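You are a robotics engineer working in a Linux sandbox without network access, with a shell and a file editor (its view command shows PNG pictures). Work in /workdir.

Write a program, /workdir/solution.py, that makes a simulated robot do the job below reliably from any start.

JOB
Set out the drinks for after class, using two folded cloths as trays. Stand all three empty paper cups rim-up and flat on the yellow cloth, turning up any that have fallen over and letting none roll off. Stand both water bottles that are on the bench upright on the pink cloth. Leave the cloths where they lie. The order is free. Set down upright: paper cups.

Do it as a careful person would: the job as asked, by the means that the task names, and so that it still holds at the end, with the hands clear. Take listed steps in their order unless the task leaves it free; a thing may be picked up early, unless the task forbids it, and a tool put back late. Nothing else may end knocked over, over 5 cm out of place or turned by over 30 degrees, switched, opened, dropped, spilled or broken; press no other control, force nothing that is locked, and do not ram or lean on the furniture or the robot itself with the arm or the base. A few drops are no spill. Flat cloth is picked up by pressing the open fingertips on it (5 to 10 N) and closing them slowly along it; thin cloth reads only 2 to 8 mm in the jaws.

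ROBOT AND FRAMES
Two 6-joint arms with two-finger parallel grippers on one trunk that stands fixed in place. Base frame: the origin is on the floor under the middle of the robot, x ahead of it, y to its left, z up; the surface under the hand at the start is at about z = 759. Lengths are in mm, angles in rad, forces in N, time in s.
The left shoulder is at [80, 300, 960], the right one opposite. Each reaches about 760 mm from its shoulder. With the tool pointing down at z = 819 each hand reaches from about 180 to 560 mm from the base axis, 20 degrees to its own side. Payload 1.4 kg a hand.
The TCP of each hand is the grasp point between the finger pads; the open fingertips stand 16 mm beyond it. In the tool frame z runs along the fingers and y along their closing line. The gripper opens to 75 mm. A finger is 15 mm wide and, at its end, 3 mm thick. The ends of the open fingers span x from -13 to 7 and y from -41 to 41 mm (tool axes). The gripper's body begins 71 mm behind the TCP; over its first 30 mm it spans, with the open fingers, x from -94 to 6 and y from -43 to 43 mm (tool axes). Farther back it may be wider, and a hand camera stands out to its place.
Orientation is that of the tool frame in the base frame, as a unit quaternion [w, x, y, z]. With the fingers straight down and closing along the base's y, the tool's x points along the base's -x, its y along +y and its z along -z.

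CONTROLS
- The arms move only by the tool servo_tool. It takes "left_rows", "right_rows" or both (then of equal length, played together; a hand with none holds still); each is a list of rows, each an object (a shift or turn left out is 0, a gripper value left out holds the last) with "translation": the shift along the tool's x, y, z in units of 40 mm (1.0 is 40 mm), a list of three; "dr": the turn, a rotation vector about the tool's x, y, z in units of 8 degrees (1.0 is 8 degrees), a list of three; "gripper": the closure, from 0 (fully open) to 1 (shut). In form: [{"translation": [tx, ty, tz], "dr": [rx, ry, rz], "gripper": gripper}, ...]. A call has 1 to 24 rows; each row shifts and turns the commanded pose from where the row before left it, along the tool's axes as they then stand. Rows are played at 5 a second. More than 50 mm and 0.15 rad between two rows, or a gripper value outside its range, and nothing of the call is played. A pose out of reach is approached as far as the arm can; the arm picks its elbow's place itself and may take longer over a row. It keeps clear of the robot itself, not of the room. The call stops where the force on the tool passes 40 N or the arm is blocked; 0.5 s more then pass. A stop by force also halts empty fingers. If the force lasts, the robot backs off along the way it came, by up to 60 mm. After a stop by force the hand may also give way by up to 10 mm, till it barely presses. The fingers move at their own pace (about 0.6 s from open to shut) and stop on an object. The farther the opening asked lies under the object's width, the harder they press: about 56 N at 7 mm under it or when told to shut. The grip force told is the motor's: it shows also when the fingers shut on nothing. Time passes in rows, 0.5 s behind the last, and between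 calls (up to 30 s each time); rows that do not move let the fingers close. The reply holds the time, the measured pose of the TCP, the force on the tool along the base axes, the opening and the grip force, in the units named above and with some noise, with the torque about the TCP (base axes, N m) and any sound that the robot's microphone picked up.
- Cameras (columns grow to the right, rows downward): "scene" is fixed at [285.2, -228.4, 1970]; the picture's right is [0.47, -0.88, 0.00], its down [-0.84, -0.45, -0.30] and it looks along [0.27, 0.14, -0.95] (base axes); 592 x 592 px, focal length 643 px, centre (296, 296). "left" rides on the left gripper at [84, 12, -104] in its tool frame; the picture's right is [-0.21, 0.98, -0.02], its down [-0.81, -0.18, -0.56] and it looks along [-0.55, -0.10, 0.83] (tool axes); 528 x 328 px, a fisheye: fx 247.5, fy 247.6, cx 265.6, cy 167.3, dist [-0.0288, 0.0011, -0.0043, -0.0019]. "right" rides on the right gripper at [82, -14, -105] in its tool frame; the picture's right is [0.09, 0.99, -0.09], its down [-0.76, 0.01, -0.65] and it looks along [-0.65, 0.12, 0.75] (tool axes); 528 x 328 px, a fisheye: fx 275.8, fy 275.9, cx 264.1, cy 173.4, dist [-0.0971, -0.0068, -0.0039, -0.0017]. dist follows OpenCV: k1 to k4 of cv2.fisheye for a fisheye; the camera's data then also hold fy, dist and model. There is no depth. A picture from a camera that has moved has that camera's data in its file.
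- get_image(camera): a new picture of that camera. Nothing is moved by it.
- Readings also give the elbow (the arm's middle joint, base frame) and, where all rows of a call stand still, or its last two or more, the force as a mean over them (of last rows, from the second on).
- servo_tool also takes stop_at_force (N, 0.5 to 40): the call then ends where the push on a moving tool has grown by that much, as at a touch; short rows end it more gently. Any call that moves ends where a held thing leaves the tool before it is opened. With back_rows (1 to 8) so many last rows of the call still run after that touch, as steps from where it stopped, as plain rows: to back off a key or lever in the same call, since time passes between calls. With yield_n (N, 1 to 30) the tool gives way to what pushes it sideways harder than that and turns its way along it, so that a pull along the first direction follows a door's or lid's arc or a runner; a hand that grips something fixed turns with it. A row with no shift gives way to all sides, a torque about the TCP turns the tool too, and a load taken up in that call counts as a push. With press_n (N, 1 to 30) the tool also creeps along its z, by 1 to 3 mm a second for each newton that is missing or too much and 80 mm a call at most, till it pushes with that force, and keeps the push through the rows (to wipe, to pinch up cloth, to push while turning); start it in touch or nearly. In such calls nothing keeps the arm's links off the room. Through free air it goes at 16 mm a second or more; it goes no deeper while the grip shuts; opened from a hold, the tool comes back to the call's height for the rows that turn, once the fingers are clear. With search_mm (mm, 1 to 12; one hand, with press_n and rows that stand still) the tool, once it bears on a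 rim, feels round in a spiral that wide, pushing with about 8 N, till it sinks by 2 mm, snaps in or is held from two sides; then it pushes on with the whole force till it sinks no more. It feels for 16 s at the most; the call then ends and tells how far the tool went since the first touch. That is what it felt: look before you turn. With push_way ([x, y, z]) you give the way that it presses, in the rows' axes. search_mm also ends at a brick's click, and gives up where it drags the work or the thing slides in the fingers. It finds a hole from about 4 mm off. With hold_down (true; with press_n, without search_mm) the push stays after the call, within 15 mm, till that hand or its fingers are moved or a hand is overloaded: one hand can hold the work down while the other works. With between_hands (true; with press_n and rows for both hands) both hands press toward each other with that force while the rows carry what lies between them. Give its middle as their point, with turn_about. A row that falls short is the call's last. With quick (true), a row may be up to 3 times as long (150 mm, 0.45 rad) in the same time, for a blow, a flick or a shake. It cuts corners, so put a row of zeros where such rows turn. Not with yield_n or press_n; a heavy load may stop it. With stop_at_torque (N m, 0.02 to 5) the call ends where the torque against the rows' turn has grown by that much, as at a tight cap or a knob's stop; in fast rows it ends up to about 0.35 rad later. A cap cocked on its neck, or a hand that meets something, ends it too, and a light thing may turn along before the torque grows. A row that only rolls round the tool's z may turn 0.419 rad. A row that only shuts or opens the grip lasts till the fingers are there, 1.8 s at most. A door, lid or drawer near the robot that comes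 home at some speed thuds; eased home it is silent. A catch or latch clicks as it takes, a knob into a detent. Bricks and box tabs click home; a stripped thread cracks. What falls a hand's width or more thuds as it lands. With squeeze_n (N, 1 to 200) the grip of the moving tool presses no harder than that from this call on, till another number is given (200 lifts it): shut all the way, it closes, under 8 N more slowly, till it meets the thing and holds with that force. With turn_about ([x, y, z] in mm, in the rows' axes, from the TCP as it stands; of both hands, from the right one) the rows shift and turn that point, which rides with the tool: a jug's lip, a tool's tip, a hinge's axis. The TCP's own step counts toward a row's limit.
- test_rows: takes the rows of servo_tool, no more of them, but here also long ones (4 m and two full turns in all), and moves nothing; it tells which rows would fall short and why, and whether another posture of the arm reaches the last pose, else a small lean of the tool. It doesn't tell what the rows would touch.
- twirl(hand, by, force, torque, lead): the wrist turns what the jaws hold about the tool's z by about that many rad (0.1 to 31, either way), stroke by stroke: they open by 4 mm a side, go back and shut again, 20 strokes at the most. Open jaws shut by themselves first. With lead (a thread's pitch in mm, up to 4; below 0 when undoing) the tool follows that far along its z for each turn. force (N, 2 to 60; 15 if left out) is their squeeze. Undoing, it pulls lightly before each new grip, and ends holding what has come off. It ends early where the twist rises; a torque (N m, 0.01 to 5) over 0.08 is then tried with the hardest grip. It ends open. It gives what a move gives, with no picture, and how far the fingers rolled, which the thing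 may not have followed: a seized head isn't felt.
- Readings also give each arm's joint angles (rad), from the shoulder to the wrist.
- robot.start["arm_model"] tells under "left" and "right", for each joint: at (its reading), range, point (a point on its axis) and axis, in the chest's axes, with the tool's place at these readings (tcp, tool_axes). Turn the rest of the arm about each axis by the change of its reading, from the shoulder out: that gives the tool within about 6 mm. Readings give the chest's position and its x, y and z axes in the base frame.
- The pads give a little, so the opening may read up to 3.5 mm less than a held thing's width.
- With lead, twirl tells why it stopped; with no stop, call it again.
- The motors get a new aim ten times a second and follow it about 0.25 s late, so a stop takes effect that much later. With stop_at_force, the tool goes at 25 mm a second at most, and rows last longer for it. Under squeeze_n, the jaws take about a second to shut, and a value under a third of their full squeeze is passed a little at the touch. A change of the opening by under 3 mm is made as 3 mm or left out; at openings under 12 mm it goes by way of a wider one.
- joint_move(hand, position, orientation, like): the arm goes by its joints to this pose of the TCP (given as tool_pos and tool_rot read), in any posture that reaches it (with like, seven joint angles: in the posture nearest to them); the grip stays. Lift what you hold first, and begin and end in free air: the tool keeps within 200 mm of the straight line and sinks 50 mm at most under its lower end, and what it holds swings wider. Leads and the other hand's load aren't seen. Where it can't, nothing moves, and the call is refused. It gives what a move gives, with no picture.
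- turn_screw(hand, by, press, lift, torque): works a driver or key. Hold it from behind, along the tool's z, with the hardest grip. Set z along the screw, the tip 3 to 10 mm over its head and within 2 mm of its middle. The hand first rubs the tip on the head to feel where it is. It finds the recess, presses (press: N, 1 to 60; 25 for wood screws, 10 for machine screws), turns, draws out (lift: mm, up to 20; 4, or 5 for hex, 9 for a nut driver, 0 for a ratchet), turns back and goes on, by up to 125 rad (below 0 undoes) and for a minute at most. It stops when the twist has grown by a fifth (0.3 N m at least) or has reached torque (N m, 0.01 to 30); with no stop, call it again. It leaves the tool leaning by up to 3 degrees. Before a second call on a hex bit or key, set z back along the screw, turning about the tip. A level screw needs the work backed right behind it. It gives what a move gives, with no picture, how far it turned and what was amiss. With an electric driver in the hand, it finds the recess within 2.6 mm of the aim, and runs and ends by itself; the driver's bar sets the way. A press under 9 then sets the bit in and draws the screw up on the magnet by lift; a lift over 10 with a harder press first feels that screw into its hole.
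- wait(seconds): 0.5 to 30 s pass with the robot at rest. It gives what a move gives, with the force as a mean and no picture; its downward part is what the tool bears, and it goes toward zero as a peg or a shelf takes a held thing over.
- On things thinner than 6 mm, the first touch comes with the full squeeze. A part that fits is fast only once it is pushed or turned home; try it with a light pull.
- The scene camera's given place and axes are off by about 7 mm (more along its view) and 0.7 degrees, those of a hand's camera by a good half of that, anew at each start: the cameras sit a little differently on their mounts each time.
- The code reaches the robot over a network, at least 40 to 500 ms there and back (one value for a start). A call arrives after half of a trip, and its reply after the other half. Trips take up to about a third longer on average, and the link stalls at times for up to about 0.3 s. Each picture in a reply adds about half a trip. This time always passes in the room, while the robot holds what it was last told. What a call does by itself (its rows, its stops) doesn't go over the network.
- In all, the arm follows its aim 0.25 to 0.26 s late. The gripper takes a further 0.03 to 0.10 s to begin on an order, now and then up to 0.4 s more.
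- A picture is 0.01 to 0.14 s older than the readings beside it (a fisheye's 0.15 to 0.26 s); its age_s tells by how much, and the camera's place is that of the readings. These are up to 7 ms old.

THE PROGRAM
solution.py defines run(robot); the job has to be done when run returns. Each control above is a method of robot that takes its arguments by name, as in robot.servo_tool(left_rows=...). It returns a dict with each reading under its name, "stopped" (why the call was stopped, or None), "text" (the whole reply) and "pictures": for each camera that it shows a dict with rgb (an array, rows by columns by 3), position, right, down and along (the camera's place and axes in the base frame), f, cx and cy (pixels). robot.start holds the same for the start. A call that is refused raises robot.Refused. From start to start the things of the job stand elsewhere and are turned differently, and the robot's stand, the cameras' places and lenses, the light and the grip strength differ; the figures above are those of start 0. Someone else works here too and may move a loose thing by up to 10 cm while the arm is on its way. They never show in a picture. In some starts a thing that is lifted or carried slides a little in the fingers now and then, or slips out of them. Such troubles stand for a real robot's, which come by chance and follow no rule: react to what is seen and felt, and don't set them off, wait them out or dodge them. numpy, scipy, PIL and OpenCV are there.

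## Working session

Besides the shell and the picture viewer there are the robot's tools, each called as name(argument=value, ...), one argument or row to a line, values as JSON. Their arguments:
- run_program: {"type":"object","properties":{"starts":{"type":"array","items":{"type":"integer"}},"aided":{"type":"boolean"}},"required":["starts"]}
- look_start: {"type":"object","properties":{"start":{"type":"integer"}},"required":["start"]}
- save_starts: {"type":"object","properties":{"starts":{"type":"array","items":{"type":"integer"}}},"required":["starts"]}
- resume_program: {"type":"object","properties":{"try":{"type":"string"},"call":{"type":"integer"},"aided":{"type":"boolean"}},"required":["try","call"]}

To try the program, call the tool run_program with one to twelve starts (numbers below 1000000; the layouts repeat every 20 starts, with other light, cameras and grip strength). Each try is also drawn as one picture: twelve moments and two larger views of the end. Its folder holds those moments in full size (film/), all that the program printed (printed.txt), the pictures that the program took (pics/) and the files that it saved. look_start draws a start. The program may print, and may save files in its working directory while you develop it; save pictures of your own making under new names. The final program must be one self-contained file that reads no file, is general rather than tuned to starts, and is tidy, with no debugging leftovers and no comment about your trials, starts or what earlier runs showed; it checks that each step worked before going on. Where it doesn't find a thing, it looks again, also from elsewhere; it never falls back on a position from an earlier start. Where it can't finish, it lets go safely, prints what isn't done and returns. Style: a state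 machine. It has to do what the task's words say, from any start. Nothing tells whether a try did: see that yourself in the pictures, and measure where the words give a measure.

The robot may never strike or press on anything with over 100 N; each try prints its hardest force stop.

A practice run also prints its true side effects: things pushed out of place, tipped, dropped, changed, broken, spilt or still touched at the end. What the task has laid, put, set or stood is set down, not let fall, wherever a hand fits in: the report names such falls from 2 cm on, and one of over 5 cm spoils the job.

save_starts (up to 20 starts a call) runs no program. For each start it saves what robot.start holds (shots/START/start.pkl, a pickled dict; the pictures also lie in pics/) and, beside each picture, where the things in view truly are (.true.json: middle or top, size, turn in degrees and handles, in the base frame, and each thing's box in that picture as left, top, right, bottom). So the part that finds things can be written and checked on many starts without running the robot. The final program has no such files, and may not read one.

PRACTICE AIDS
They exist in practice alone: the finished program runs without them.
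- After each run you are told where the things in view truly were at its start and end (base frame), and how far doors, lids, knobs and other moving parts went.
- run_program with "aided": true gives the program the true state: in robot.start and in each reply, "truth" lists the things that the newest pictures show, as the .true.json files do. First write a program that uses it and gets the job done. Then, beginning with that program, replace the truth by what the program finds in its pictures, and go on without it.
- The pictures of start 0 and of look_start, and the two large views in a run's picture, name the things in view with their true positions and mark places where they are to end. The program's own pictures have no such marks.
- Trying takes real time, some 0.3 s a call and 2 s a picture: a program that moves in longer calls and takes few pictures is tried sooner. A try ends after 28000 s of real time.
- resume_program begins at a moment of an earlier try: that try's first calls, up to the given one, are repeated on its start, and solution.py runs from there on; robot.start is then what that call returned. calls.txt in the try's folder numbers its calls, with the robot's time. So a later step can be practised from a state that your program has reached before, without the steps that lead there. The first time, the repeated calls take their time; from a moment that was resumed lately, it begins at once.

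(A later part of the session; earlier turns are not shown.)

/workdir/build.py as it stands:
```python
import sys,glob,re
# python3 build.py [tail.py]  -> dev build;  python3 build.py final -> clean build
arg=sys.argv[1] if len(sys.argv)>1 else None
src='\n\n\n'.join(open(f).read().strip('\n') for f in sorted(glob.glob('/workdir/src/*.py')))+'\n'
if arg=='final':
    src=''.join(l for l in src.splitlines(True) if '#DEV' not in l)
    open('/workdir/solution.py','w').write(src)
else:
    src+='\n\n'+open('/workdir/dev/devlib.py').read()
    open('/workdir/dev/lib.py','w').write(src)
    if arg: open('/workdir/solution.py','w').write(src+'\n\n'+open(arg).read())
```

```bash
cd /workdir && cat dev/devlib.py && cat dev/tail_survey.py && cat dev/reg0.py && cat dev/fit1.py && ls runs runs/008_start1 | head -80
```

```text
# ---- dev helpers
import pickle, time as _time
np.set_printoptions(suppress=True, linewidth=200, precision=2)
DEVLOG = {'f': None, 'rec': [], 'pics': [], 't': 0, 'quiet': False}
def log(*a):
    if DEVLOG['quiet']: return
    print(f"[{DEVLOG['t']:.0f}]", *[np.round(x, 2) if isinstance(x, (float, np.floating)) else x for x in a], file=DEVLOG['f'], flush=True)
def trace(kind, arm, x):
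    if kind == 'servo':
        DEVLOG['t'] = x['time_s']
        extra = [l for l in x['text'].split('\n') if not l.startswith(('left_', 'right_', 'time_s', 'chest')) and 'joints allow' not in l]
        if extra or x['stopped']: log('  reply:', x['stopped'], extra)
        DEVLOG['rec'].append((kind, arm.hand, x['time_s'], arm.aim.copy(), arm.q.copy(), arm.way.copy(), arm.load, arm.force, arm.width, x[arm.hand + '_grip_force']))
    else:
        DEVLOG['rec'].append((kind, arm.hand, DEVLOG['t'], np.array(x), arm.q.copy()))
EXTRA=False
POSES=[[-0.03, 0.22, 1.33, 1.45, 0.03, 0.0],[0.51, 0.33, 1.45, 1.45, -0.74, -0.9],[0.44, 0.12, 1.75, 1.08, -0.72, -1.9],[0.29, 0.88, 0.64, 1.37, -0.8, -1.9],
[-0.16, 0.67, 0.99, 0.89, -0.54, -1.9],[-0.28, 0.38, 1.43, 1.07, -0.71, -1.9],[-0.59, 0.43, 1.03, 1.45, 0.07, 0.0],[-0.8, 0.62, 0.97, 1.45, 0.7, 1.0],
[-0.42, 0.61, 1.11, 0.8, 0.51, 1.9],[0.21, 0.61, 0.77, 1.45, -0.11, 1.5],[0.1,-0.35,1.7,0.6,0,0],[0.25, 0.0, 1.54, 1.45, -0.1, 1.0]]
def run(robot):
    DEVLOG['f']=open('log.txt','w')
    arms={h:Arm(robot,h) for h in HANDS}; P=[]
    def keep(c,pic,tag,truth): P.append(dict(cam=c,tag=tag,pic=pic,state={h:(a.q.copy(),a.play.copy(),a.width,a.load) for h,a in arms.items()},truth=truth))
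    def shot(c,tag):
        r=robot.get_image(camera=c); keep(c,r['pictures'][c],tag,r.get('truth'))
    for h,a in arms.items():
        keep(h,robot.start['pictures'][h],'start',robot.start.get('truth'))
    for h,a in arms.items():
        p,R=fk(h,a.q); a.follow([ik(h,p+[-15,0,100],R),mirrored(h,POSES[-1])]); a.anchor()
    for h,a in arms.items():
        for i,q in enumerate(POSES):
            q=mirrored(h,q); mid=(a.q+q)/2; mid[1]-=0.08
            a.follow([mid,q],36)
            shot(h,i)
    shot('scene','scene')
    if EXTRA:
        a=arms['left']
        for p,pi in (((720,470,860),30),((760,430,850),25),((560,480,850),55),((400,480,850),85),((680,470,960),40)):
            R=turn(2,0.25)@turn(1,(90+pi)*DEG); p=np.array(p,float); d=unit(UP-R[:,2])
            a.follow([ik('left',p+d*110,R),ik('left',p+d*60,R)]); shot('left','near')
            a.follow([ik('left',p+d*k,R) for k in (40,20)],8)
            a.follow([ik('left',p+d*k,R) for k in (10,0)],5); a.settle(ik('left',p,R)); shot('left','near')
            a.follow([ik('left',p+d*k,R) for k in (40,80,120)],15)
    pickle.dump((P,DEVLOG['rec']),open('survey.pkl','wb'))
import sys; sys.path.insert(0,'/workdir/dev')
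from b import *
from scipy.optimize import least_squares
class Cam:
    def __init__(s,pic):
        s.p=np.array(pic['position'],float); R=np.array([pic['right'],pic['down'],pic['along']],float).T
        u,_,v=np.linalg.svd(R); s.R=u@v
        s.f=np.array([pic['f'],pic.get('fy',pic['f'])]); s.c=np.array([pic['cx'],pic['cy']],float)+OFF[0 if 'dist' in pic else 1]; s.k=pic.get('dist'); s.rgb=pic['rgb']
    def proj(s,X,p=None,R=None):
        v=(X-(s.p if p is None else p))@(s.R if R is None else R)
        if s.k is None: return v[...,:2]/np.maximum(v[...,2:],1e-6)*s.f+s.c
        r=np.maximum(np.hypot(v[...,0],v[...,1]),1e-9); t=np.minimum(np.arctan2(r,v[...,2]),1.35); t2=t*t
        d=t*(1+t2*(s.k[0]+t2*(s.k[1]+t2*(s.k[2]+t2*s.k[3]))))
        return v[...,:2]*(d/r)[...,None]*s.f+s.c
    def rays(s,uv):
        m=(uv-s.c)/s.f
        if s.k is None:
            v=np.concatenate([m,np.ones_like(m[...,:1])],-1); return v/np.linalg.norm(v,axis=-1,keepdims=True)
        d=np.maximum(np.linalg.norm(m,axis=-1),1e-9); T=np.linspace(0,1.3,400); t2=T*T
        t=np.interp(d,T*(1+t2*(s.k[0]+t2*(s.k[1]+t2*(s.k[2]+t2*s.k[3])))),T)
        return np.concatenate([m*(np.sin(t)/d)[...,None],np.cos(t)[...,None]],-1)
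    def hit(s,uv,z,p=None,R=None):
        p=s.p if p is None else p; d=s.rays(uv)@(s.R if R is None else R).T
        return p+d*((z-p[2])/d[...,2:])
OFF=[-0.5,-0.5]
def speck(rgb):
    g=cv2.GaussianBlur(rgb.astype(np.float32).mean(2),(0,0),0.6)
    bg=cv2.medianBlur(g.astype(np.uint8),11).astype(np.float32)
    s=np.clip((g-bg)/(bg+20),-0.1,1.0)
    bad=cv2.dilate((bg>125).astype(np.uint8),np.ones((7,7)))>0
    s[bad]=0
    return s
X0,X1,Y0,Y1,RES=150,1000,-750,750,1.5
def ortho(c,z):
    if not hasattr(c,'sp'): c.sp=speck(c.rgb)
    xs=np.arange(X0,X1,RES); ys=np.arange(Y0,Y1,RES)
    P=np.stack(list(np.meshgrid(xs,ys))+[np.full((len(ys),len(xs)),z)],-1)
    uv=c.proj(P).astype(np.float32)
    o=cv2.remap(c.sp,uv[...,0],uv[...,1],cv2.INTER_LINEAR)
    h,w=c.sp.shape
    ok=(uv[...,0]>2)&(uv[...,0]<w-3)&(uv[...,1]>2)&(uv[...,1]<h-3)
    if c.k is not None: ok&=np.linalg.norm(uv-c.c,axis=-1)<250
    d=np.linalg.norm(P-c.p,axis=-1); ok&=d/c.f[0]*d/(c.p[2]-z)<(4.5 if c.k is not None else 9)
    return cv2.GaussianBlur(o*ok,(0,0),0.8),ok
def match(a,oka,b,okb,S,W=20,step=20):
    out=[]
    H,Wd=a.shape
    for y in range(W+S,H-W-S,step):
        for x in range(W+S,Wd-W-S,step):
            if oka[y-W:y+W,x-W:x+W].mean()<0.9 or not okb[y,x]: continue
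            t=a[y-W:y+W+1,x-W:x+W+1]
            if t.std()<0.015: continue
            r=cv2.matchTemplate(b[y-W-S:y+W+S+1,x-W-S:x+W+S+1],t,cv2.TM_CCOEFF_NORMED)
            _,m,_,(i,j)=cv2.minMaxLoc(r)
            if m<0.45 or i in(0,2*S) or j in(0,2*S): continue
            dx=0.5*(r[j,i-1]-r[j,i+1])/(r[j,i-1]-2*m+r[j,i+1]); dy=0.5*(r[j-1,i]-r[j+1,i])/(r[j-1,i]-2*m+r[j+1,i])
            out.append((X0+x*RES,Y0+y*RES,X0+(x+i+dx-S)*RES,Y0+(y+j+dy-S)*RES,m))
    return np.array(out).reshape(-1,5)
def register(c,ref,okr,z):
    for S in (36,8,4):
        o,ok=ortho(c,z); M=match(o,ok,ref,okr,S)
        if len(M)<8: return None
        if S>10:
            Hm,inl=cv2.findHomography(M[:,:2],M[:,2:4],cv2.RANSAC,3.0); M=M[inl[:,0]>0]
        uv=c.proj(np.c_[M[:,:2],np.full(len(M),z)]); T=M[:,2:4]
        f=lambda x:(c.hit(uv,z,c.p+x[:3],Rot.from_rotvec(x[3:]/200).as_matrix()@c.R)[:,:2]-T).ravel()
        r=least_squares(f,np.zeros(6),loss='soft_l1' if S>10 else 'cauchy',f_scale=0.7)
        c.p=c.p+r.x[:3]; c.R=Rot.from_rotvec(r.x[3:]/200).as_matrix()@c.R
    e=np.linalg.norm(r.fun.reshape(-1,2),axis=1); g=e<1.5
    return uv[g],T[g],np.median(e),np.median(M[g,4])
if __name__=='__main__':
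    L=pickle.load(open(sys.argv[1]+'/log.pkl','rb')); z=float(sys.argv[2])
    sc=Cam([e for e in L if e['tag']=='clear'][0]['pic']); ref,okr=ortho(sc,z)
    out=[]
    for h in SIDE:
      for e in L:
        if e['cam']!=h or e['tag']: continue
        c=Cam(e['pic']); p0,R0=c.p,c.R; r=register(c,ref,okr,z)
        tp=np.array(e['read'][h+'_tool_pos']); 
        if r is None: print('fail'); continue
        dR=c.R@R0.T; tt=c.p+dR@(tp-p0)
        if len(sys.argv)>3: print(h,tp.round(),len(r[0]),np.round(r[2:],2),'dTCP',(tt-tp).round(1),'drot',np.degrees(Rot.from_matrix(dR).as_rotvec()).round(2))
        out.append(dict(h=h,e=e,uv=r[0],suv=sc.proj(np.c_[r[1],np.full(len(r[1]),z)]),p=c.p,R=c.R))
    pickle.dump((out,[e for e in L if e['tag']=='clear'][0]),open(sys.argv[1]+'/reg.pkl','wb'))
from fit0 import *
def fit(run,z0,mode,verbose=False):
    out,se=pickle.load(open(run+'/reg.pkl','rb')); sc=Cam(se['pic']); sf=sc.f.copy()
    out=[o for o in out if len(o['uv'])>25]
    L=pickle.load(open(run+'/log.pkl','rb')); prev={}; dirs={}
    for e in L:
        for h in SIDE:
            q=myq(h,e['read'][h+'_joint angles']); t=e['read']['time_s']
            if h in prev and (h,t) not in dirs:
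                d=q-prev[h][0]; dirs[h,t]=np.clip(prev[h][1]+d/0.005,-1,1)
            prev[h]=(q,dirs.get((h,t),np.zeros(6)))
    for o in out:
        o['c']=c=Cam(o['e']['pic']); h=o['h']; r=o['e']['read']; o['q']=myq(h,r[h+'_joint angles']); o['tau']=chain(h,o['q']); o['T']=fk(h,o['q']); o['dir']=dirs[h,r['time_s']]
        o['K']=(c.f.copy(),c.c.copy(),c.k.copy())
        k=np.random.RandomState(0).permutation(len(o['uv']))[:60]; o['uv']=o['uv'][k]; o['suv']=o['suv'][k]
    D=np.pi/180
    sig=np.r_[[7,7,10],[.7*D]*3,[8],[0.01 if 'f' in mode else 1e-9]]
    arm=np.r_[[1*D,1*D,1*D,3*D,2*D,2*D],[0.5*D]*4,[4,4,4],[.5*D]*3,[6]*3,[1*D]*3,[0.01 if 'f' in mode else 1e-9],[2 if 'c' in mode else 1e-9]*2,[0.01 if 'c' in mode else 1e-9],[0.3*D if 'd' in mode else 1e-9]*6,[0.3*D if 's' in mode else 1e-9]*2]
    n=len(arm); sig=np.r_[sig,arm,arm]
    def pose(o,x):
        a=x[8:8+n] if o['h']=='left' else x[8+n:]
        p,R=fk(o['h'],o['q']+a[:6]+np.r_[0,a[6:10],0]*o['tau']+a[26:32]*o['dir']+np.r_[0,0,0,a[32:34],0]*np.tanh(o['tau']/0.05)); p0,R0=o['T']; c=o['c']
        c.f=o['K'][0]*(1+a[22]); c.c=o['K'][1]+a[23:25]; c.k=o['K'][2]+[a[25],0,0,0]
        B=np.array([60,300*SIDE[o['h']],920.]); Rb=Rot.from_rotvec(a[19:22]).as_matrix(); p=B+Rb@(p-B); R=Rb@R
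        return p+a[16:19]+R@(R0.T@(c.p-p0)+a[10:13]),R@Rot.from_rotvec(a[13:16]).as_matrix()@R0.T@c.R,p+a[16:19]-p0
    def f(y,sep=False):
        x=y*sig; z=z0+x[6]; sp=sc.p+x[:3]; sR=Rot.from_rotvec(x[3:6]).as_matrix()@sc.R; sc.f=sf*(1+x[7])
        res=[]
        for o in out:
            P=pose(o,x); res.append((o['c'].hit(o['uv'],z,*P[:2])-sc.hit(o['suv'],z,sp,sR))[:,:2].ravel())
        if sep: return res
        return np.r_[np.concatenate(res)/1.0,y]
    r=least_squares(f,np.zeros(len(sig))); x=r.x*sig
    print(run,mode,'rms',np.concatenate(f(r.x,1)).std().round(3))
    if not verbose: return
    print(' scene',x[:3].round(1),(x[3:6]/D).round(2),'dz',x[6].round(1),'f%',(x[7]*100).round(2))
    for a in (x[8:8+n],x[8+n:]): print(' dq',(a[:6]/D).round(2),'c',(a[6:10]/D).round(2),'mount',a[10:13].round(1),(a[13:16]/D).round(2),'base',a[16:19].round(1),(a[19:22]/D).round(2),'\n     K',(a[22:26]*[100,1,1,100]).round(2),'play',(a[26:]/D).round(2))
for run,z in(('runs/003_start0',758.5),('runs/003_start5',753.3),('runs/003_start1',761)):
    for m in('f','fc','fcd','fcds'): fit(run,z,m,m=='fcds')
runs:
002_start0
003_start0
003_start1
003_start5
005_start0
006_start0
006_start38
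007_start0
007_start38
008_start1
008_start11
008_start13
008_start14
008_start15
008_start2
008_start4
008_start5
008_start6
008_start7
008_start8
008_start9

runs/008_start1:
calls.txt
film
film.png
log.txt
pics
printed.txt
solution.py
survey.pkl
```

```bash
cd /workdir && cat dev/b.py | head -60; ls runs/008_start1/pics | head -70; ls my; python3 - <<'E'
import pickle,numpy as np
P,rec=pickle.load(open('runs/008_start1/survey.pkl','rb'))
for e in P[:3]:
    print(e['cam'],e['tag'],{k:(v if k!='rgb' else v.shape) for k,v in e['pic'].items()})
import pprint; pprint.pprint(P[-1]['truth'][:6] if isinstance(P[-1]['truth'],list) else P[-1]['truth'],width=200,compact=True)
E
```

```text
import numpy as np, cv2, pickle, time, os
from scipy.spatial.transform import Rotation as Rot
def quat_R(q): return Rot.from_quat([q[1],q[2],q[3],q[0]]).as_matrix()
def R_quat(R):
    q=Rot.from_matrix(R).as_quat(); return [float(q[3]),float(q[0]),float(q[1]),float(q[2])]
def ypr(yaw,pitch,roll):
    R0=np.array([[-1,0,0],[0,1,0],[0,0,-1.]])
    return Rot.from_euler('z',yaw,degrees=True).as_matrix()@Rot.from_euler('y',pitch-90,degrees=True).as_matrix()@R0@Rot.from_euler('z',roll,degrees=True).as_matrix()
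class B:
    def __init__(s,robot):
        s.r=robot; s.last=robot.start; s.log=[]
        s.cmd={h:s.pose(h) for h in('left','right')}
    def pose(s,h): return np.array(s.last[h+'_tool_pos']),quat_R(s.last[h+'_tool_rot'])
    def rows(s,h,p,R,n,g=None):
        p0,R0=s.cmd[h]; rv=Rot.from_matrix(R0.T@R).as_rotvec(); out=[]; Rc=R0
        for i in range(n):
            r={'translation':list(map(float,Rc.T@(p-p0)/n/40)),'dr':list(map(float,np.degrees(rv)/n/8))}
            if g is not None: r['gripper']=g
            out.append(r); Rc=Rc@Rot.from_rotvec(rv/n).as_matrix()
        return out
    def go(s,step=30,g=None,kw={},**t):
        n=1
        for h,(p,R) in t.items():
            p0,R0=s.cmd[h]
            n=max(n,int(np.ceil(np.linalg.norm(np.array(p)-p0)/step)),int(np.ceil(Rot.from_matrix(R0.T@R).magnitude()/0.12)))
        rows={h+'_rows':s.rows(h,np.array(p,float),R,n,g) for h,(p,R) in t.items()}
        for i in range(0,n,24):
            s.last=s.r.servo_tool(**{k:v[i:i+24] for k,v in rows.items()},**kw)
        for h,(p,R) in t.items():
            s.cmd[h]=(np.array(p,float),R); s.rep(h)
    def rep(s,h):
        p,R=s.cmd[h]; pm,Rm=s.pose(h)
        print(f"t={s.last['time_s']} {h} cmd {np.round(p,1)} err {np.round(pm-p,1)} rot {np.round(np.degrees(Rot.from_matrix(Rm@R.T).as_rotvec()),2)} F {s.last[h+'_force']} w {s.last[h+'_width']} gf {s.last[h+'_grip_force']} stop {s.last['stopped']} pics {list(s.last['pictures'])}")
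    def pic(s,c,tag=''):
        r=s.r.get_image(camera=c)
        s.log.append(dict(cam=c,tag=tag,pic=r['pictures'][c],read={k:v for k,v in s.last.items() if k!='pictures'},reply={k:v for k,v in r.items() if k!='pictures'}))
        return r
    def save(s): pickle.dump(s.log,open('log.pkl','wb'))
SIDE={'left':1.0,'right':-1.0}
L_UP,L_FORE,A_FORE,L_WR,L_HAND,X_HAND=264.0,252.24,0.24017,74.0,167.3,44.0
def Rz(a):
    c,s=np.cos(a),np.sin(a); return np.array([[c,-s,0],[s,c,0],[0,0,1.]])
def Ry(a):
    c,s=np.cos(a),np.sin(a); return np.array([[c,0,s],[0,1,0],[-s,0,c]])
def Rx(a):
    c,s=np.cos(a),np.sin(a); return np.array([[1,0,0],[0,c,-s],[0,s,c]])
def myq(h,j):
    s=SIDE[h]; return np.array([-s*j[0],j[1],j[3],j[4],s*(j[5]-np.pi/2),-s*j[6]])
def fk(h,q):
    R=Rz(q[0]); p=np.array([60,300*SIDE[h],960.])+R@[20,0,0]
    R=R@Ry(q[1]); p=p+R@[0,0,L_UP]
    R=R@Ry(q[2]); p=p+R@[-60,0,245]
    R=R@Ry(q[3]); p=p+R@[0,0,L_WR]
    R=R@Rx(-q[4])@Rz(q[5]); p=p+R@[X_HAND,0,L_HAND]
    return p,R
def ik(h,p,R):
    w=np.asarray(p)-R@[X_HAND,0,L_HAND]-[60,300*SIDE[h],960.]
    q0=np.arctan2(w[1],w[0]); M=Rz(-q0)@R; z=M[:,2]
    q4=np.arcsin(z[1]); a=np.arctan2(z[0],z[2])%(2*np.pi)
    N=(Ry(a)@Rx(-q4)).T@M; q5=np.arctan2(N[1,0],N[0,0])
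000_left.json
000_left.png
000_right.json
000_right.png
000_scene.json
000_scene.png
007_left.json
007_left.png
010_left.json
010_left.png
012_left.json
012_left.png
015_left.json
015_left.png
017_left.json
017_left.png
020_left.json
020_left.png
023_left.json
023_left.png
025_left.json
025_left.png
028_left.json
028_left.png
030_left.json
030_left.png
033_left.json
033_left.png
035_left.json
035_left.png
038_right.json
038_right.png
040_right.json
040_right.png
043_right.json
043_right.png
045_right.json
045_right.png
048_right.json
048_right.png
050_right.json
050_right.png
053_right.json
053_right.png
055_right.json
055_right.png
058_right.json
058_right.png
060_right.json
060_right.png
063_right.json
063_right.png
065_right.json
065_right.png
066_scene.json
066_scene.png
a.png
b.png
g0.png
g1.png
g2.png
g3.png
g4.png
left start {'position': array([ 209.8,  578.4, 1002.5]), 'right': array([0.2011, 0.9794, 0.0177]), 'down': array([ 0.8018, -0.1749,  0.5714]), 'along': array([ 0.5627, -0.1007, -0.8205]), 'f': 252.9, 'cx': 263.1, 'cy': 170.5, 'fy': 253.0, 'dist': array([-0.0119,  0.0096, -0.0053, -0.0017]), 'model': 'fisheye', 'age_s': 0.241, 'rgb': (328, 528, 3)}
right start {'position': array([ 310.4, -306.7,  992.7]), 'right': array([-0.0919,  0.9927, -0.0783]), 'down': array([0.8298, 0.1198, 0.5451]), 'along': array([ 0.5505, -0.0149, -0.8348]), 'f': 263.8, 'cx': 258.9, 'cy': 157.9, 'fy': 263.8, 'dist': array([-0.0562, -0.0008, -0.0045, -0.0027]), 'model': 'fisheye', 'age_s': 0.191, 'rgb': (328, 528, 3)}
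left 0 {'position': array([ 276.9,  308. , 1135.1]), 'right': array([0.2295, 0.9714, 0.0608]), 'down': array([ 0.7057, -0.2091,  0.6769]), 'along': array([ 0.6703, -0.1124, -0.7334]), 'f': 252.9, 'cx': 263.1, 'cy': 170.5, 'fy': 253.0, 'dist': array([-0.0119,  0.0096, -0.0053, -0.0017]), 'model': 'fisheye', 'age_s': 0.233, 'rgb': (328, 528, 3)}
[{'centre': [545.0, 320.0, 800.0], 'foot_top_z': [742.0, 858.0], 'name': 'paper cup', 'size': [95.0, 93.0, 116.0], 'tilt': 82, 'yaw': 73.0},
 {'centre': [384.0, 350.0, 770.0], 'corners': [[469.0, 277.0, 774.0], [446.0, 442.0, 774.0], [299.0, 422.0, 774.0], [322.0, 257.0, 774.0]], 'name': 'folded cleaning cloth', 'top_z': 780.0},
 {'centre': [567.0, -121.0, 800.0], 'foot_top_z': [731.0, 869.0], 'name': 'paper cup', 'size': [95.0, 93.0, 116.0], 'tilt': 82, 'yaw': 76.0},
 {'centre': [694.0, 39.0, 819.0], 'foot_top_z': [761.0, 877.0], 'name': 'paper cup', 'size': [95.0, 93.0, 116.0], 'tilt': 0, 'yaw': 77.0},
 {'centre': [627.0, 261.0, 867.0], 'foot_top_z': [761.0, 974.0], 'name': 'water bottle', 'size': [64.0, 64.0, 213.0], 'tilt': 0, 'yaw': 13.0},
 {'centre': [438.0, -28.0, 770.0], 'corners': [[538.0, 21.0, 774.0], [377.0, 65.0, 774.0], [338.0, -78.0, 774.0], [499.0, -122.0, 774.0]], 'name': 'folded cleaning cloth', 'top_z': 780.0}]
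```

View /workdir/runs/008_start1/film.png

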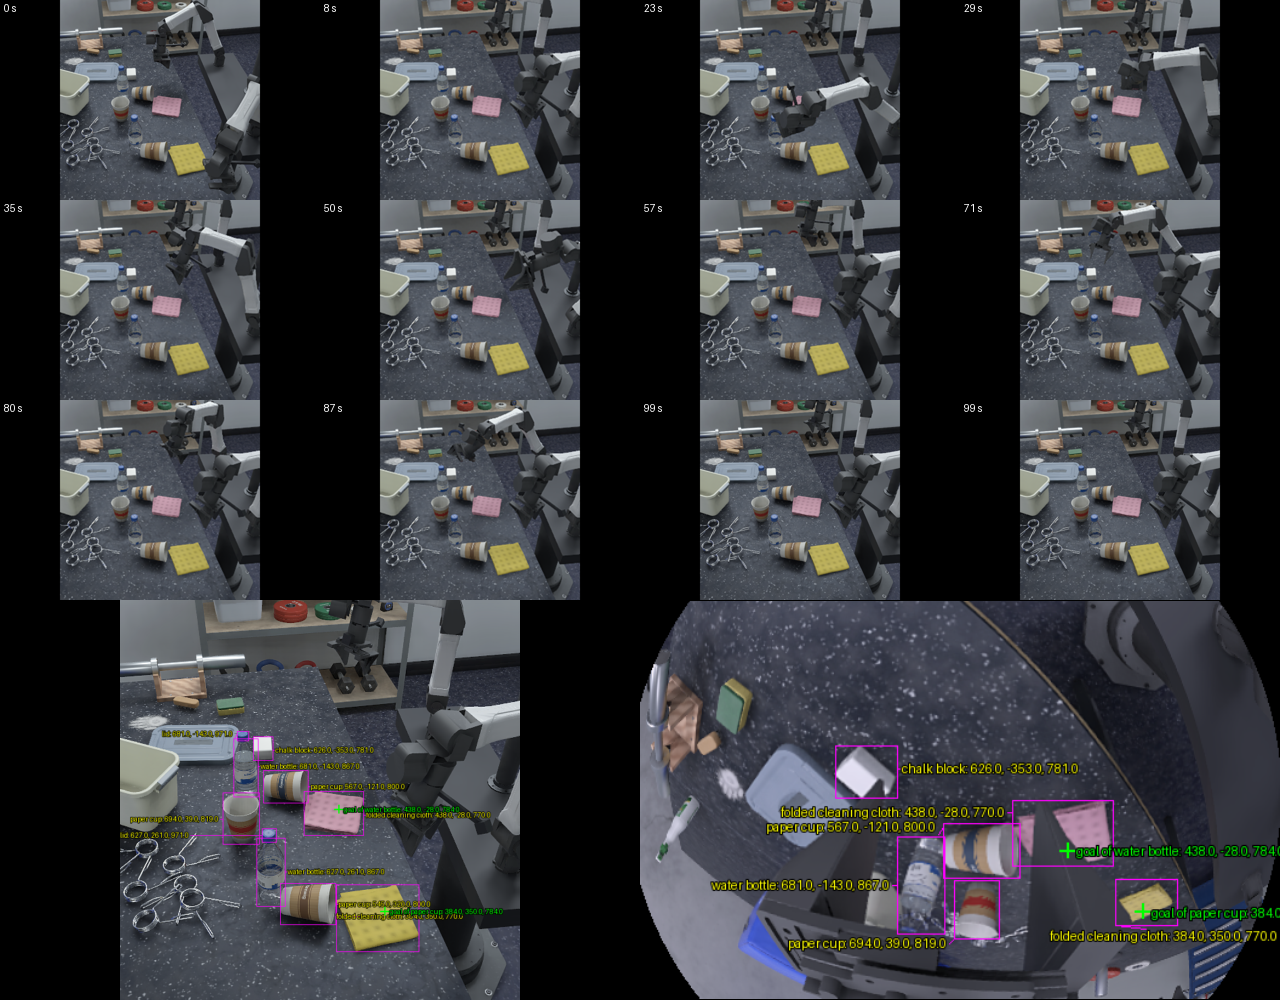

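```bash
cd /workdir && python3 build.py dev/tail_survey.py && python3 - <<'E'
import pickle,numpy as np,cv2
P,rec=pickle.load(open('runs/008_start1/survey.pkl','rb'))
ims=[e['pic']['rgb'][...,::-1] for e in P if e['cam']=='left' and e['tag']!='start']
cv2.imwrite('my/a.png',np.vstack([np.hstack(ims[i:i+3]) for i in range(0,12,3)]))
E
```

```text
(no output)
```

run_program(
  starts=[3,10,12,16,17,19],
  aided=true,
)

```text
start 3: the program ran to its end; ended at 101 s after 53 calls; force stops 0; side effects: none; picture: runs/009_start3/film.png
truly, at the start (base frame, mm): 
truly, at the end (base frame, mm):

start 10: the program ran to its end; ended at 102 s after 53 calls; force stops 0; side effects: none; picture: runs/009_start10/film.png
truly, at the start (base frame, mm): paper cup middle [711.0, 223.0, 808.0], turned 8.0 degrees; folded cleaning cloth middle [448.0, -15.0, 779.0]; paper cup middle [625.0, -138.0, 807.0], turned -120.0 degrees; paper cup middle [678.0, 28.0, 823.0], turned -55.0 degrees; water bottle middle [721.0, 134.0, 876.0], turned -76.0 degrees; folded cleaning cloth middle [418.0, 233.0, 779.0]; water bottle middle [698.0, -188.0, 876.0], turned -95.0 degrees; chalk block middle [685.0, -342.0, 790.0], turned 14.0 degrees; lid middle [698.0, -188.0, 980.0], turned -95.0 degrees; lid middle [721.0, 134.0, 980.0], turned -76.0 degrees; cream box front latch middle [820.0, -175.0, 922.0], turned to 30.0 degrees (shut 0.0, open 100.0)
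truly, at the end (base frame, mm): paper cup middle [711.0, 223.0, 808.0], turned 8.0 degrees; folded cleaning cloth middle [448.0, -15.0, 779.0]; paper cup middle [625.0, -138.0, 807.0], turned -120.0 degrees; paper cup middle [678.0, 28.0, 823.0], turned -55.0 degrees; water bottle middle [721.0, 134.0, 876.0], turned -76.0 degrees; folded cleaning cloth middle [418.0, 233.0, 779.0]; water bottle middle [698.0, -188.0, 876.0], turned -95.0 degrees; lid middle [698.0, -188.0, 980.0], turned -95.0 degrees; chalk block middle [685.0, -342.0, 790.0], turned 14.0 degrees
truly, parts that move: cream box front latch turns from 0 (shut) to 100 (open) degrees: 30 at the start, 30 to 30 on the way, 30 at the end; silver collar handle turns from 0 (shut) to 42 (open) degrees: -0 at the start, -0 to -0 on the way, -0 at the end; silver collar handle turns from 0 (shut) to 42 (open) degrees: -0 at the start, -0 to -0 on the way, -0 at the end; silver collar handle turns from 0 (shut) to 42 (open) degrees: 0 at the start, 0 to 0 on the way, 0 at the end; silver collar handle turns from 0 (shut) to 42 (open) degrees: -0 at the start, -0 to -0 on the way, -0 at the end; silver collar handle turns from 0 (shut) to 42 (open) degrees: -0 at the start, -0 to -0 on the way, -0 at the end

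start 12: the program ran to its end; ended at 113 s after 53 calls; force stops 0; side effects: none; picture: runs/009_start12/film.png
truly, at the start (base frame, mm): 
truly, at the end (base frame, mm): 
truly, parts that move: cream box front latch turns from 0 (shut) to 100 (open) degrees: 30 at the start, 30 to 30 on the way, 30 at the end; silver collar handle turns from 0 (shut) to 42 (open) degrees: -0 at the start, -0 to -0 on the way, -0 at the end; silver collar handle turns from 0 (shut) to 42 (open) degrees: -0 at the start, -0 to -0 on the way, -0 at the end; silver collar handle turns from 0 (shut) to 42 (open) degrees: -0 at the start, -0 to -0 on the way, -0 at the end

start 16: the program ran to its end; ended at 97 s after 53 calls; force stops 0; side effects: none; picture: runs/009_start16/film.png
truly, at the start (base frame, mm): paper cup middle [550.0, 122.0, 802.0], turned -13.0 degrees; folded cleaning cloth middle [409.0, -89.0, 772.0]; paper cup middle [697.0, -377.0, 802.0], turned -108.0 degrees; paper cup middle [623.0, -37.0, 817.0], turned -52.0 degrees; water bottle middle [639.0, 140.0, 869.0], turned -11.0 degrees; folded cleaning cloth middle [402.0, 215.0, 772.0]; water bottle middle [617.0, -283.0, 869.0], turned 121.0 degrees; lid middle [617.0, -283.0, 973.0], turned 121.0 degrees; chalk block middle [588.0, -494.0, 783.0], turned 16.0 degrees; lid middle [639.0, 140.0, 973.0], turned -11.0 degrees
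truly, at the end (base frame, mm): paper cup middle [550.0, 122.0, 802.0], turned -13.0 degrees; folded cleaning cloth middle [409.0, -89.0, 772.0]; paper cup middle [697.0, -377.0, 802.0], turned -108.0 degrees; paper cup middle [623.0, -37.0, 817.0], turned -52.0 degrees; water bottle middle [639.0, 140.0, 869.0], turned -11.0 degrees; folded cleaning cloth middle [402.0, 215.0, 772.0]; water bottle middle [617.0, -283.0, 869.0], turned 121.0 degrees; lid middle [617.0, -283.0, 973.0], turned 121.0 degrees; chalk block middle [588.0, -494.0, 783.0], turned 16.0 degrees; lid middle [639.0, 140.0, 973.0], turned -11.0 degrees
truly, parts that move: silver collar handle turns from 0 (shut) to 42 (open) degrees: -0 at the start, -0 to -0 on the way, -0 at the end; silver collar handle turns from 0 (shut) to 42 (open) degrees: -0 at the start, -0 to -0 on the way, -0 at the end; silver collar handle turns from 0 (shut) to 42 (open) degrees: -0 at the start, -0 to -0 on the way, -0 at the end; silver collar handle turns from 0 (shut) to 42 (open) degrees: -0 at the start, -0 to -0 on the way, -0 at the end; silver collar handle turns from 0 (shut) to 42 (open) degrees: 0 at the start, 0 to 0 on the way, 0 at the end; cream box front latch turns from 0 (shut) to 100 (open) degrees: 30 at the start, 30 to 30 on the way, 30 at the end

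start 17: the program ran to its end; ended at 106 s after 53 calls; force stops 0; side effects: none; picture: runs/009_start17/film.png
truly, at the start (base frame, mm): paper cup middle [544.0, 397.0, 797.0], turned 81.0 degrees; folded cleaning cloth middle [370.0, 24.0, 767.0]; paper cup middle [546.0, -72.0, 797.0], turned -158.0 degrees; paper cup middle [658.0, 22.0, 814.0], turned 60.0 degrees; water bottle middle [628.0, 337.0, 864.0], turned 43.0 degrees; folded cleaning cloth middle [327.0, 419.0, 767.0]; water bottle middle [517.0, -167.0, 864.0], turned 180.0 degrees; lid middle [517.0, -167.0, 967.0], turned 180.0 degrees; chalk block middle [642.0, -232.0, 777.0], turned 31.0 degrees; plate post middle [575.0, 775.0, 842.0], turned -67.0 degrees; sponge middle [653.0, -579.0, 774.0]; cream box front latch middle [777.0, -189.0, 910.0], turned to 30.0 degrees (shut 0.0, open 100.0); lid middle [628.0, 337.0, 967.0], turned 43.0 degrees
truly, at the end (base frame, mm): paper cup middle [544.0, 397.0, 797.0], turned 81.0 degrees; folded cleaning cloth middle [370.0, 24.0, 767.0]; paper cup middle [546.0, -72.0, 797.0], turned -158.0 degrees; paper cup middle [658.0, 22.0, 814.0], turned 60.0 degrees; water bottle middle [628.0, 337.0, 864.0], turned 43.0 degrees; folded cleaning cloth middle [327.0, 419.0, 767.0]; water bottle middle [517.0, -167.0, 864.0], turned 180.0 degrees; lid middle [517.0, -167.0, 967.0], turned 180.0 degrees; lid middle [628.0, 337.0, 967.0], turned 43.0 degrees; chalk block middle [642.0, -232.0, 777.0], turned 31.0 degrees
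truly, parts that move: cream box front latch turns from 0 (shut) to 100 (open) degrees: 30 at the start, 30 to 30 on the way, 30 at the end; silver collar handle turns from 0 (shut) to 42 (open) degrees: -0 at the start, -0 to -0 on the way, -0 at the end; silver collar handle turns from 0 (shut) to 42 (open) degrees: -0 at the start, -0 to -0 on the way, -0 at the end; silver collar handle turns from 0 (shut) to 42 (open) degrees: -0 at the start, -0 to -0 on the way, -0 at the end; silver collar handle turns from 0 (shut) to 42 (open) degrees: 0 at the start, 0 to 0 on the way, 0 at the end; silver collar handle turns from 0 (shut) to 42 (open) degrees: -0 at the start, -0 to -0 on the way, -0 at the end; grey lid handle slides from 0 (shut) to 12 (open) mm: -0 at the start, -0 to -0 on the way, -0 at the end

start 19: the program ran to its end; ended at 113 s after 53 calls; force stops 0; side effects: none; picture: runs/009_start19/film.png
truly, at the start (base frame, mm): 
truly, at the end (base frame, mm):
```

View /workdir/my/a.png

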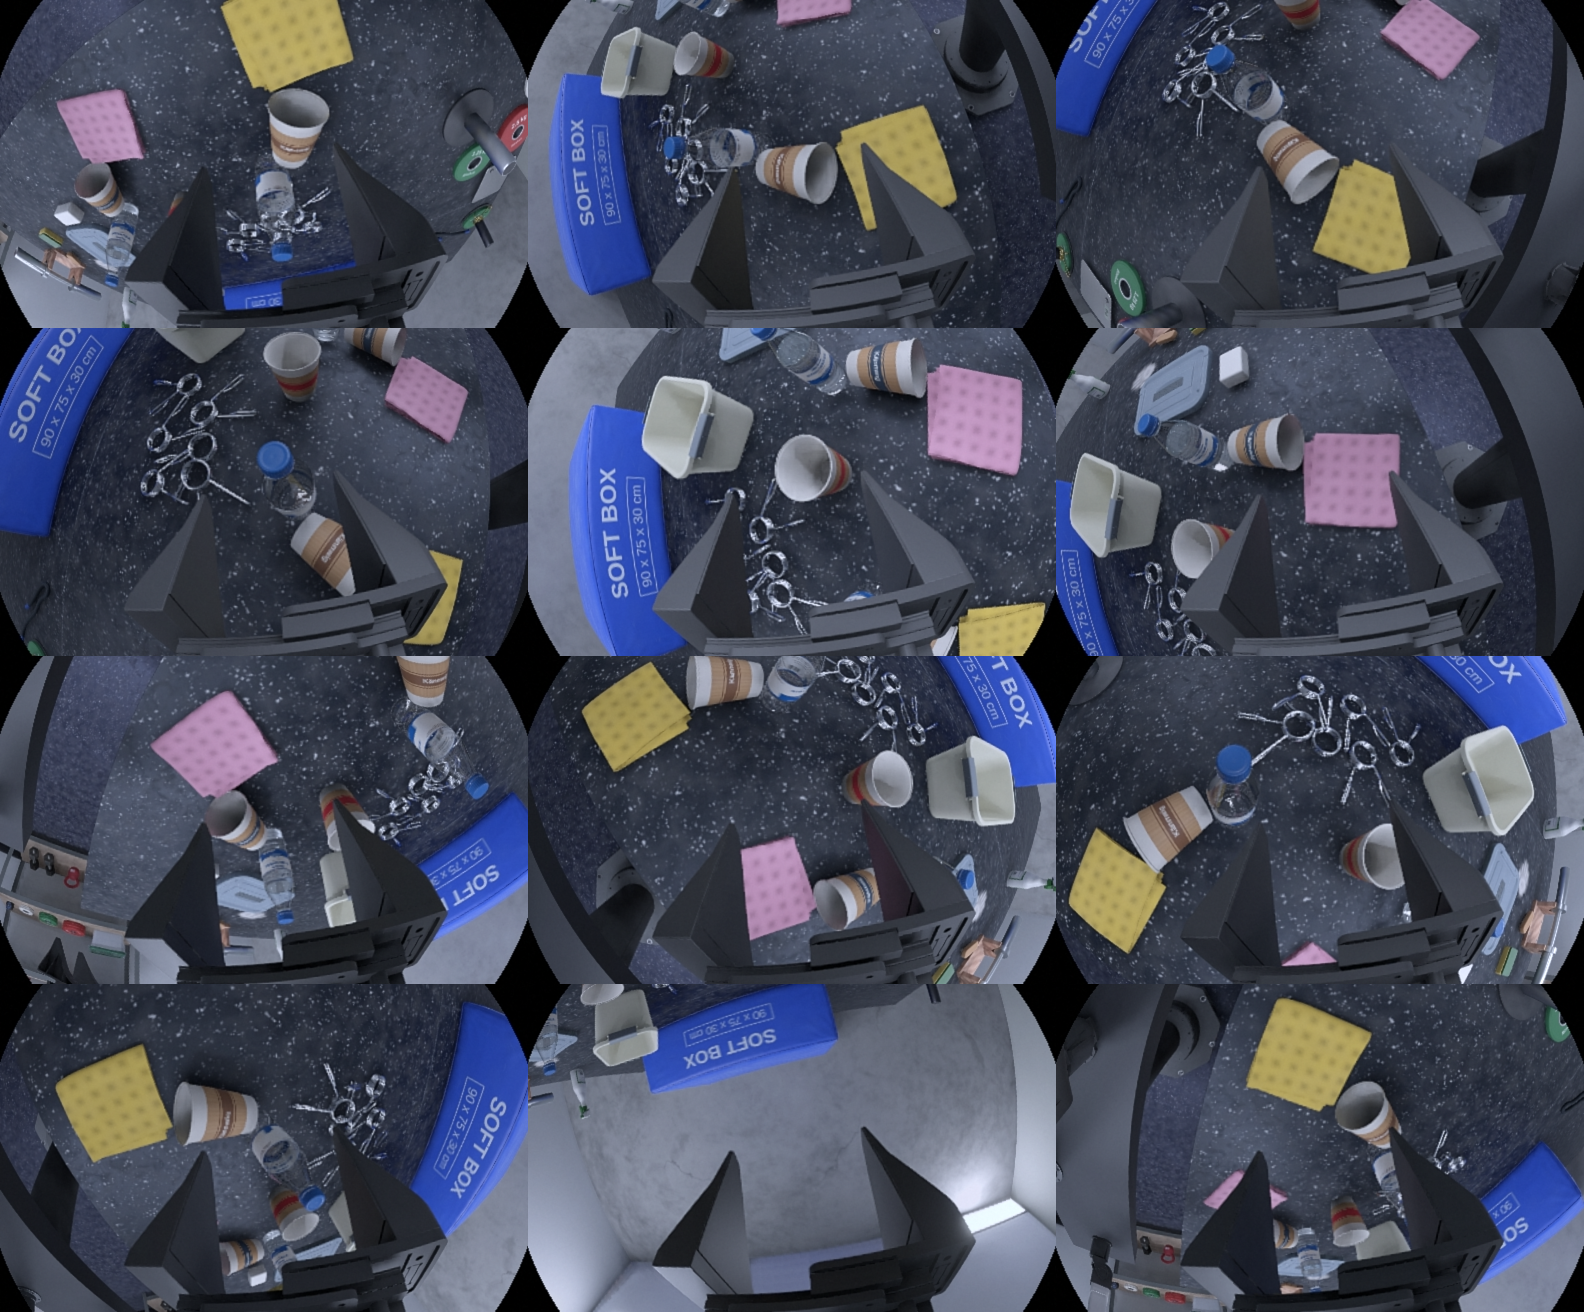

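```bash
cd /workdir && python3 - <<'E'
import pickle,glob
for d in sorted(glob.glob('shots/*'),key=lambda s:int(s.split('/')[1])):
    s=pickle.load(open(d+'/start.pkl','rb')); p=s['pictures']
    print(d,[(c,p[c]['rgb'].shape[:2],round(p[c]['f']),p[c].get('model'),None if c!='scene' else (p[c].get('dist'),p[c]['cx'],p[c]['cy'],p[c]['position'].round().tolist())) for c in ('scene','left','right')])
E
python3 - <<'E'
import pickle,numpy as np,cv2,glob
ims=[]
for d in sorted(glob.glob('/workdir/runs/00[789]_start*'),key=lambda s:int(s.split('start')[1]))[:20]:
    P,rec=pickle.load(open(d+'/survey.pkl','rb'))
    im=[e['pic']['rgb'][...,::-1] for e in P if e['cam']=='right' and e['tag']==5][0].copy()
    cv2.putText(im,d.split('start')[1],(5,25),0,0.9,(0,255,0),2)
    ims.append(cv2.resize(im,None,fx=0.75,fy=0.75,interpolation=cv2.INTER_AREA))
cv2.imwrite('/workdir/my/a.png',np.vstack([np.hstack(ims[i:i+4]) for i in range(0,20,4)]))
E
```

```text
shots/0 [('scene', (592, 592), 643, None, (None, 296.0, 296.0, [285.0, -228.0, 1970.0])), ('left', (328, 528), 248, 'fisheye', None), ('right', (328, 528), 276, 'fisheye', None)]
shots/1 [('scene', (592, 592), 813, None, (None, 296.0, 296.0, [630.0, 1155.0, 1813.0])), ('left', (328, 528), 253, 'fisheye', None), ('right', (328, 528), 264, 'fisheye', None)]
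shots/2 [('scene', (592, 592), 612, None, (None, 296.0, 296.0, [357.0, 371.0, 1983.0])), ('left', (328, 528), 277, 'fisheye', None), ('right', (328, 528), 272, 'fisheye', None)]
shots/3 [('scene', (592, 592), 599, None, (None, 296.0, 296.0, [358.0, -649.0, 1719.0])), ('left', (328, 528), 252, 'fisheye', None), ('right', (328, 528), 261, 'fisheye', None)]
shots/4 [('scene', (592, 592), 589, None, (None, 296.0, 296.0, [479.0, 313.0, 1998.0])), ('left', (328, 528), 273, 'fisheye', None), ('right', (328, 528), 263, 'fisheye', None)]
shots/5 [('scene', (592, 592), 250, None, (None, 296.0, 296.0, [33.0, 16.0, 1494.0])), ('left', (328, 528), 251, 'fisheye', None), ('right', (328, 528), 269, 'fisheye', None)]
shots/6 [('scene', (592, 592), 813, None, (None, 296.0, 296.0, [-70.0, 696.0, 1987.0])), ('left', (328, 528), 271, 'fisheye', None), ('right', (328, 528), 265, 'fisheye', None)]
shots/7 [('scene', (592, 592), 626, None, (None, 296.0, 296.0, [376.0, -218.0, 1945.0])), ('left', (328, 528), 265, 'fisheye', None), ('right', (328, 528), 261, 'fisheye', None)]
shots/8 [('scene', (592, 592), 674, None, (None, 296.0, 296.0, [558.0, 321.0, 1943.0])), ('left', (328, 528), 254, 'fisheye', None), ('right', (328, 528), 268, 'fisheye', None)]
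shots/9 [('scene', (592, 592), 725, None, (None, 296.0, 296.0, [116.0, -622.0, 2043.0])), ('left', (328, 528), 272, 'fisheye', None), ('right', (328, 528), 239, 'fisheye', None)]
shots/10 [('scene', (592, 592), 598, None, (None, 296.0, 296.0, [185.0, -21.0, 1868.0])), ('left', (328, 528), 269, 'fisheye', None), ('right', (328, 528), 254, 'fisheye', None)]
shots/11 [('scene', (592, 592), 732, None, (None, 296.0, 296.0, [132.0, -453.0, 1691.0])), ('left', (328, 528), 262, 'fisheye', None), ('right', (328, 528), 259, 'fisheye', None)]
shots/12 [('scene', (592, 592), 591, None, (None, 296.0, 296.0, [179.0, -114.0, 1895.0])), ('left', (328, 528), 255, 'fisheye', None), ('right', (328, 528), 258, 'fisheye', None)]
shots/13 [('scene', (592, 592), 606, None, (None, 296.0, 296.0, [334.0, 614.0, 1799.0])), ('left', (328, 528), 269, 'fisheye', None), ('right', (328, 528), 254, 'fisheye', None)]
shots/14 [('scene', (592, 592), 536, None, (None, 296.0, 296.0, [247.0, -493.0, 1733.0])), ('left', (328, 528), 240, 'fisheye', None), ('right', (328, 528), 241, 'fisheye', None)]
shots/15 [('scene', (592, 592), 616, None, (None, 296.0, 296.0, [510.0, -579.0, 1712.0])), ('left', (328, 528), 283, 'fisheye', None), ('right', (328, 528), 261, 'fisheye', None)]
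shots/16 [('scene', (592, 592), 621, None, (None, 296.0, 296.0, [763.0, 41.0, 1955.0])), ('left', (328, 528), 246, 'fisheye', None), ('right', (328, 528), 266, 'fisheye', None)]
shots/17 [('scene', (592, 592), 563, None, (None, 296.0, 296.0, [698.0, -68.0, 1898.0])), ('left', (328, 528), 272, 'fisheye', None), ('right', (328, 528), 268, 'fisheye', None)]
shots/18 [('scene', (592, 592), 294, None, (None, 296.0, 296.0, [33.0, -9.0, 1492.0])), ('left', (328, 528), 260, 'fisheye', None), ('right', (328, 528), 257, 'fisheye', None)]
shots/19 [('scene', (592, 592), 813, None, (None, 296.0, 296.0, [321.0, -1409.0, 1951.0])), ('left', (328, 528), 268, 'fisheye', None), ('right', (328, 528), 258, 'fisheye', None)]
shots/20 [('scene', (592, 592), 694, None, (None, 296.0, 296.0, [787.0, -189.0, 1935.0])), ('left', (328, 528), 258, 'fisheye', None), ('right', (328, 528), 265, 'fisheye', None)]
shots/21 [('scene', (592, 592), 685, None, (None, 296.0, 296.0, [154.0, 115.0, 1927.0])), ('left', (328, 528), 269, 'fisheye', None), ('right', (328, 528), 262, 'fisheye', None)]
shots/23 [('scene', (592, 592), 597, None, (None, 296.0, 296.0, [386.0, -652.0, 1721.0])), ('left', (328, 528), 276, 'fisheye', None), ('right', (328, 528), 262, 'fisheye', None)]
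shots/26 [('scene', (592, 592), 813, None, (None, 296.0, 296.0, [70.0, 745.0, 2021.0])), ('left', (328, 528), 253, 'fisheye', None), ('right', (328, 528), 259, 'fisheye', None)]
shots/28 [('scene', (592, 592), 665, None, (None, 296.0, 296.0, [734.0, 58.0, 1945.0])), ('left', (328, 528), 244, 'fisheye', None), ('right', (328, 528), 272, 'fisheye', None)]
shots/32 [('scene', (592, 592), 813, None, (None, 296.0, 296.0, [222.0, -262.0, 2242.0])), ('left', (328, 528), 271, 'fisheye', None), ('right', (328, 528), 257, 'fisheye', None)]
shots/38 [('scene', (592, 592), 813, None, (None, 296.0, 296.0, [-524.0, -1247.0, 1594.0])), ('left', (328, 528), 258, 'fisheye', None), ('right', (328, 528), 245, 'fisheye', None)]
shots/39 [('scene', (592, 592), 813, None, (None, 296.0, 296.0, [251.0, -701.0, 2112.0])), ('left', (328, 528), 261, 'fisheye', None), ('right', (328, 528), 263, 'fisheye', None)]
shots/40 [('scene', (592, 592), 651, None, (None, 296.0, 296.0, [585.0, -311.0, 1960.0])), ('left', (328, 528), 246, 'fisheye', None), ('right', (328, 528), 262, 'fisheye', None)]
shots/48 [('scene', (592, 592), 652, None, (None, 296.0, 296.0, [619.0, 331.0, 1932.0])), ('left', (328, 528), 254, 'fisheye', None), ('right', (328, 528), 245, 'fisheye', None)]
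shots/58 [('scene', (592, 592), 229, None, (None, 296.0, 296.0, [30.0, -10.0, 1489.0])), ('left', (328, 528), 261, 'fisheye', None), ('right', (328, 528), 260, 'fisheye', None)]
shots/78 [('scene', (592, 592), 281, None, (None, 296.0, 296.0, [35.0, -8.0, 1494.0])), ('left', (328, 528), 274, 'fisheye', None), ('right', (328, 528), 261, 'fisheye', None)]
shots/1008 [('scene', (592, 592), 813, None, (None, 296.0, 296.0, [219.0, 253.0, 2283.0])), ('left', (328, 528), 264, 'fisheye', None), ('right', (328, 528), 275, 'fisheye', None)]
shots/1018 [('scene', (592, 592), 252, None, (None, 296.0, 296.0, [37.0, -10.0, 1498.0])), ('left', (328, 528), 280, 'fisheye', None), ('right', (328, 528), 256, 'fisheye', None)]
```

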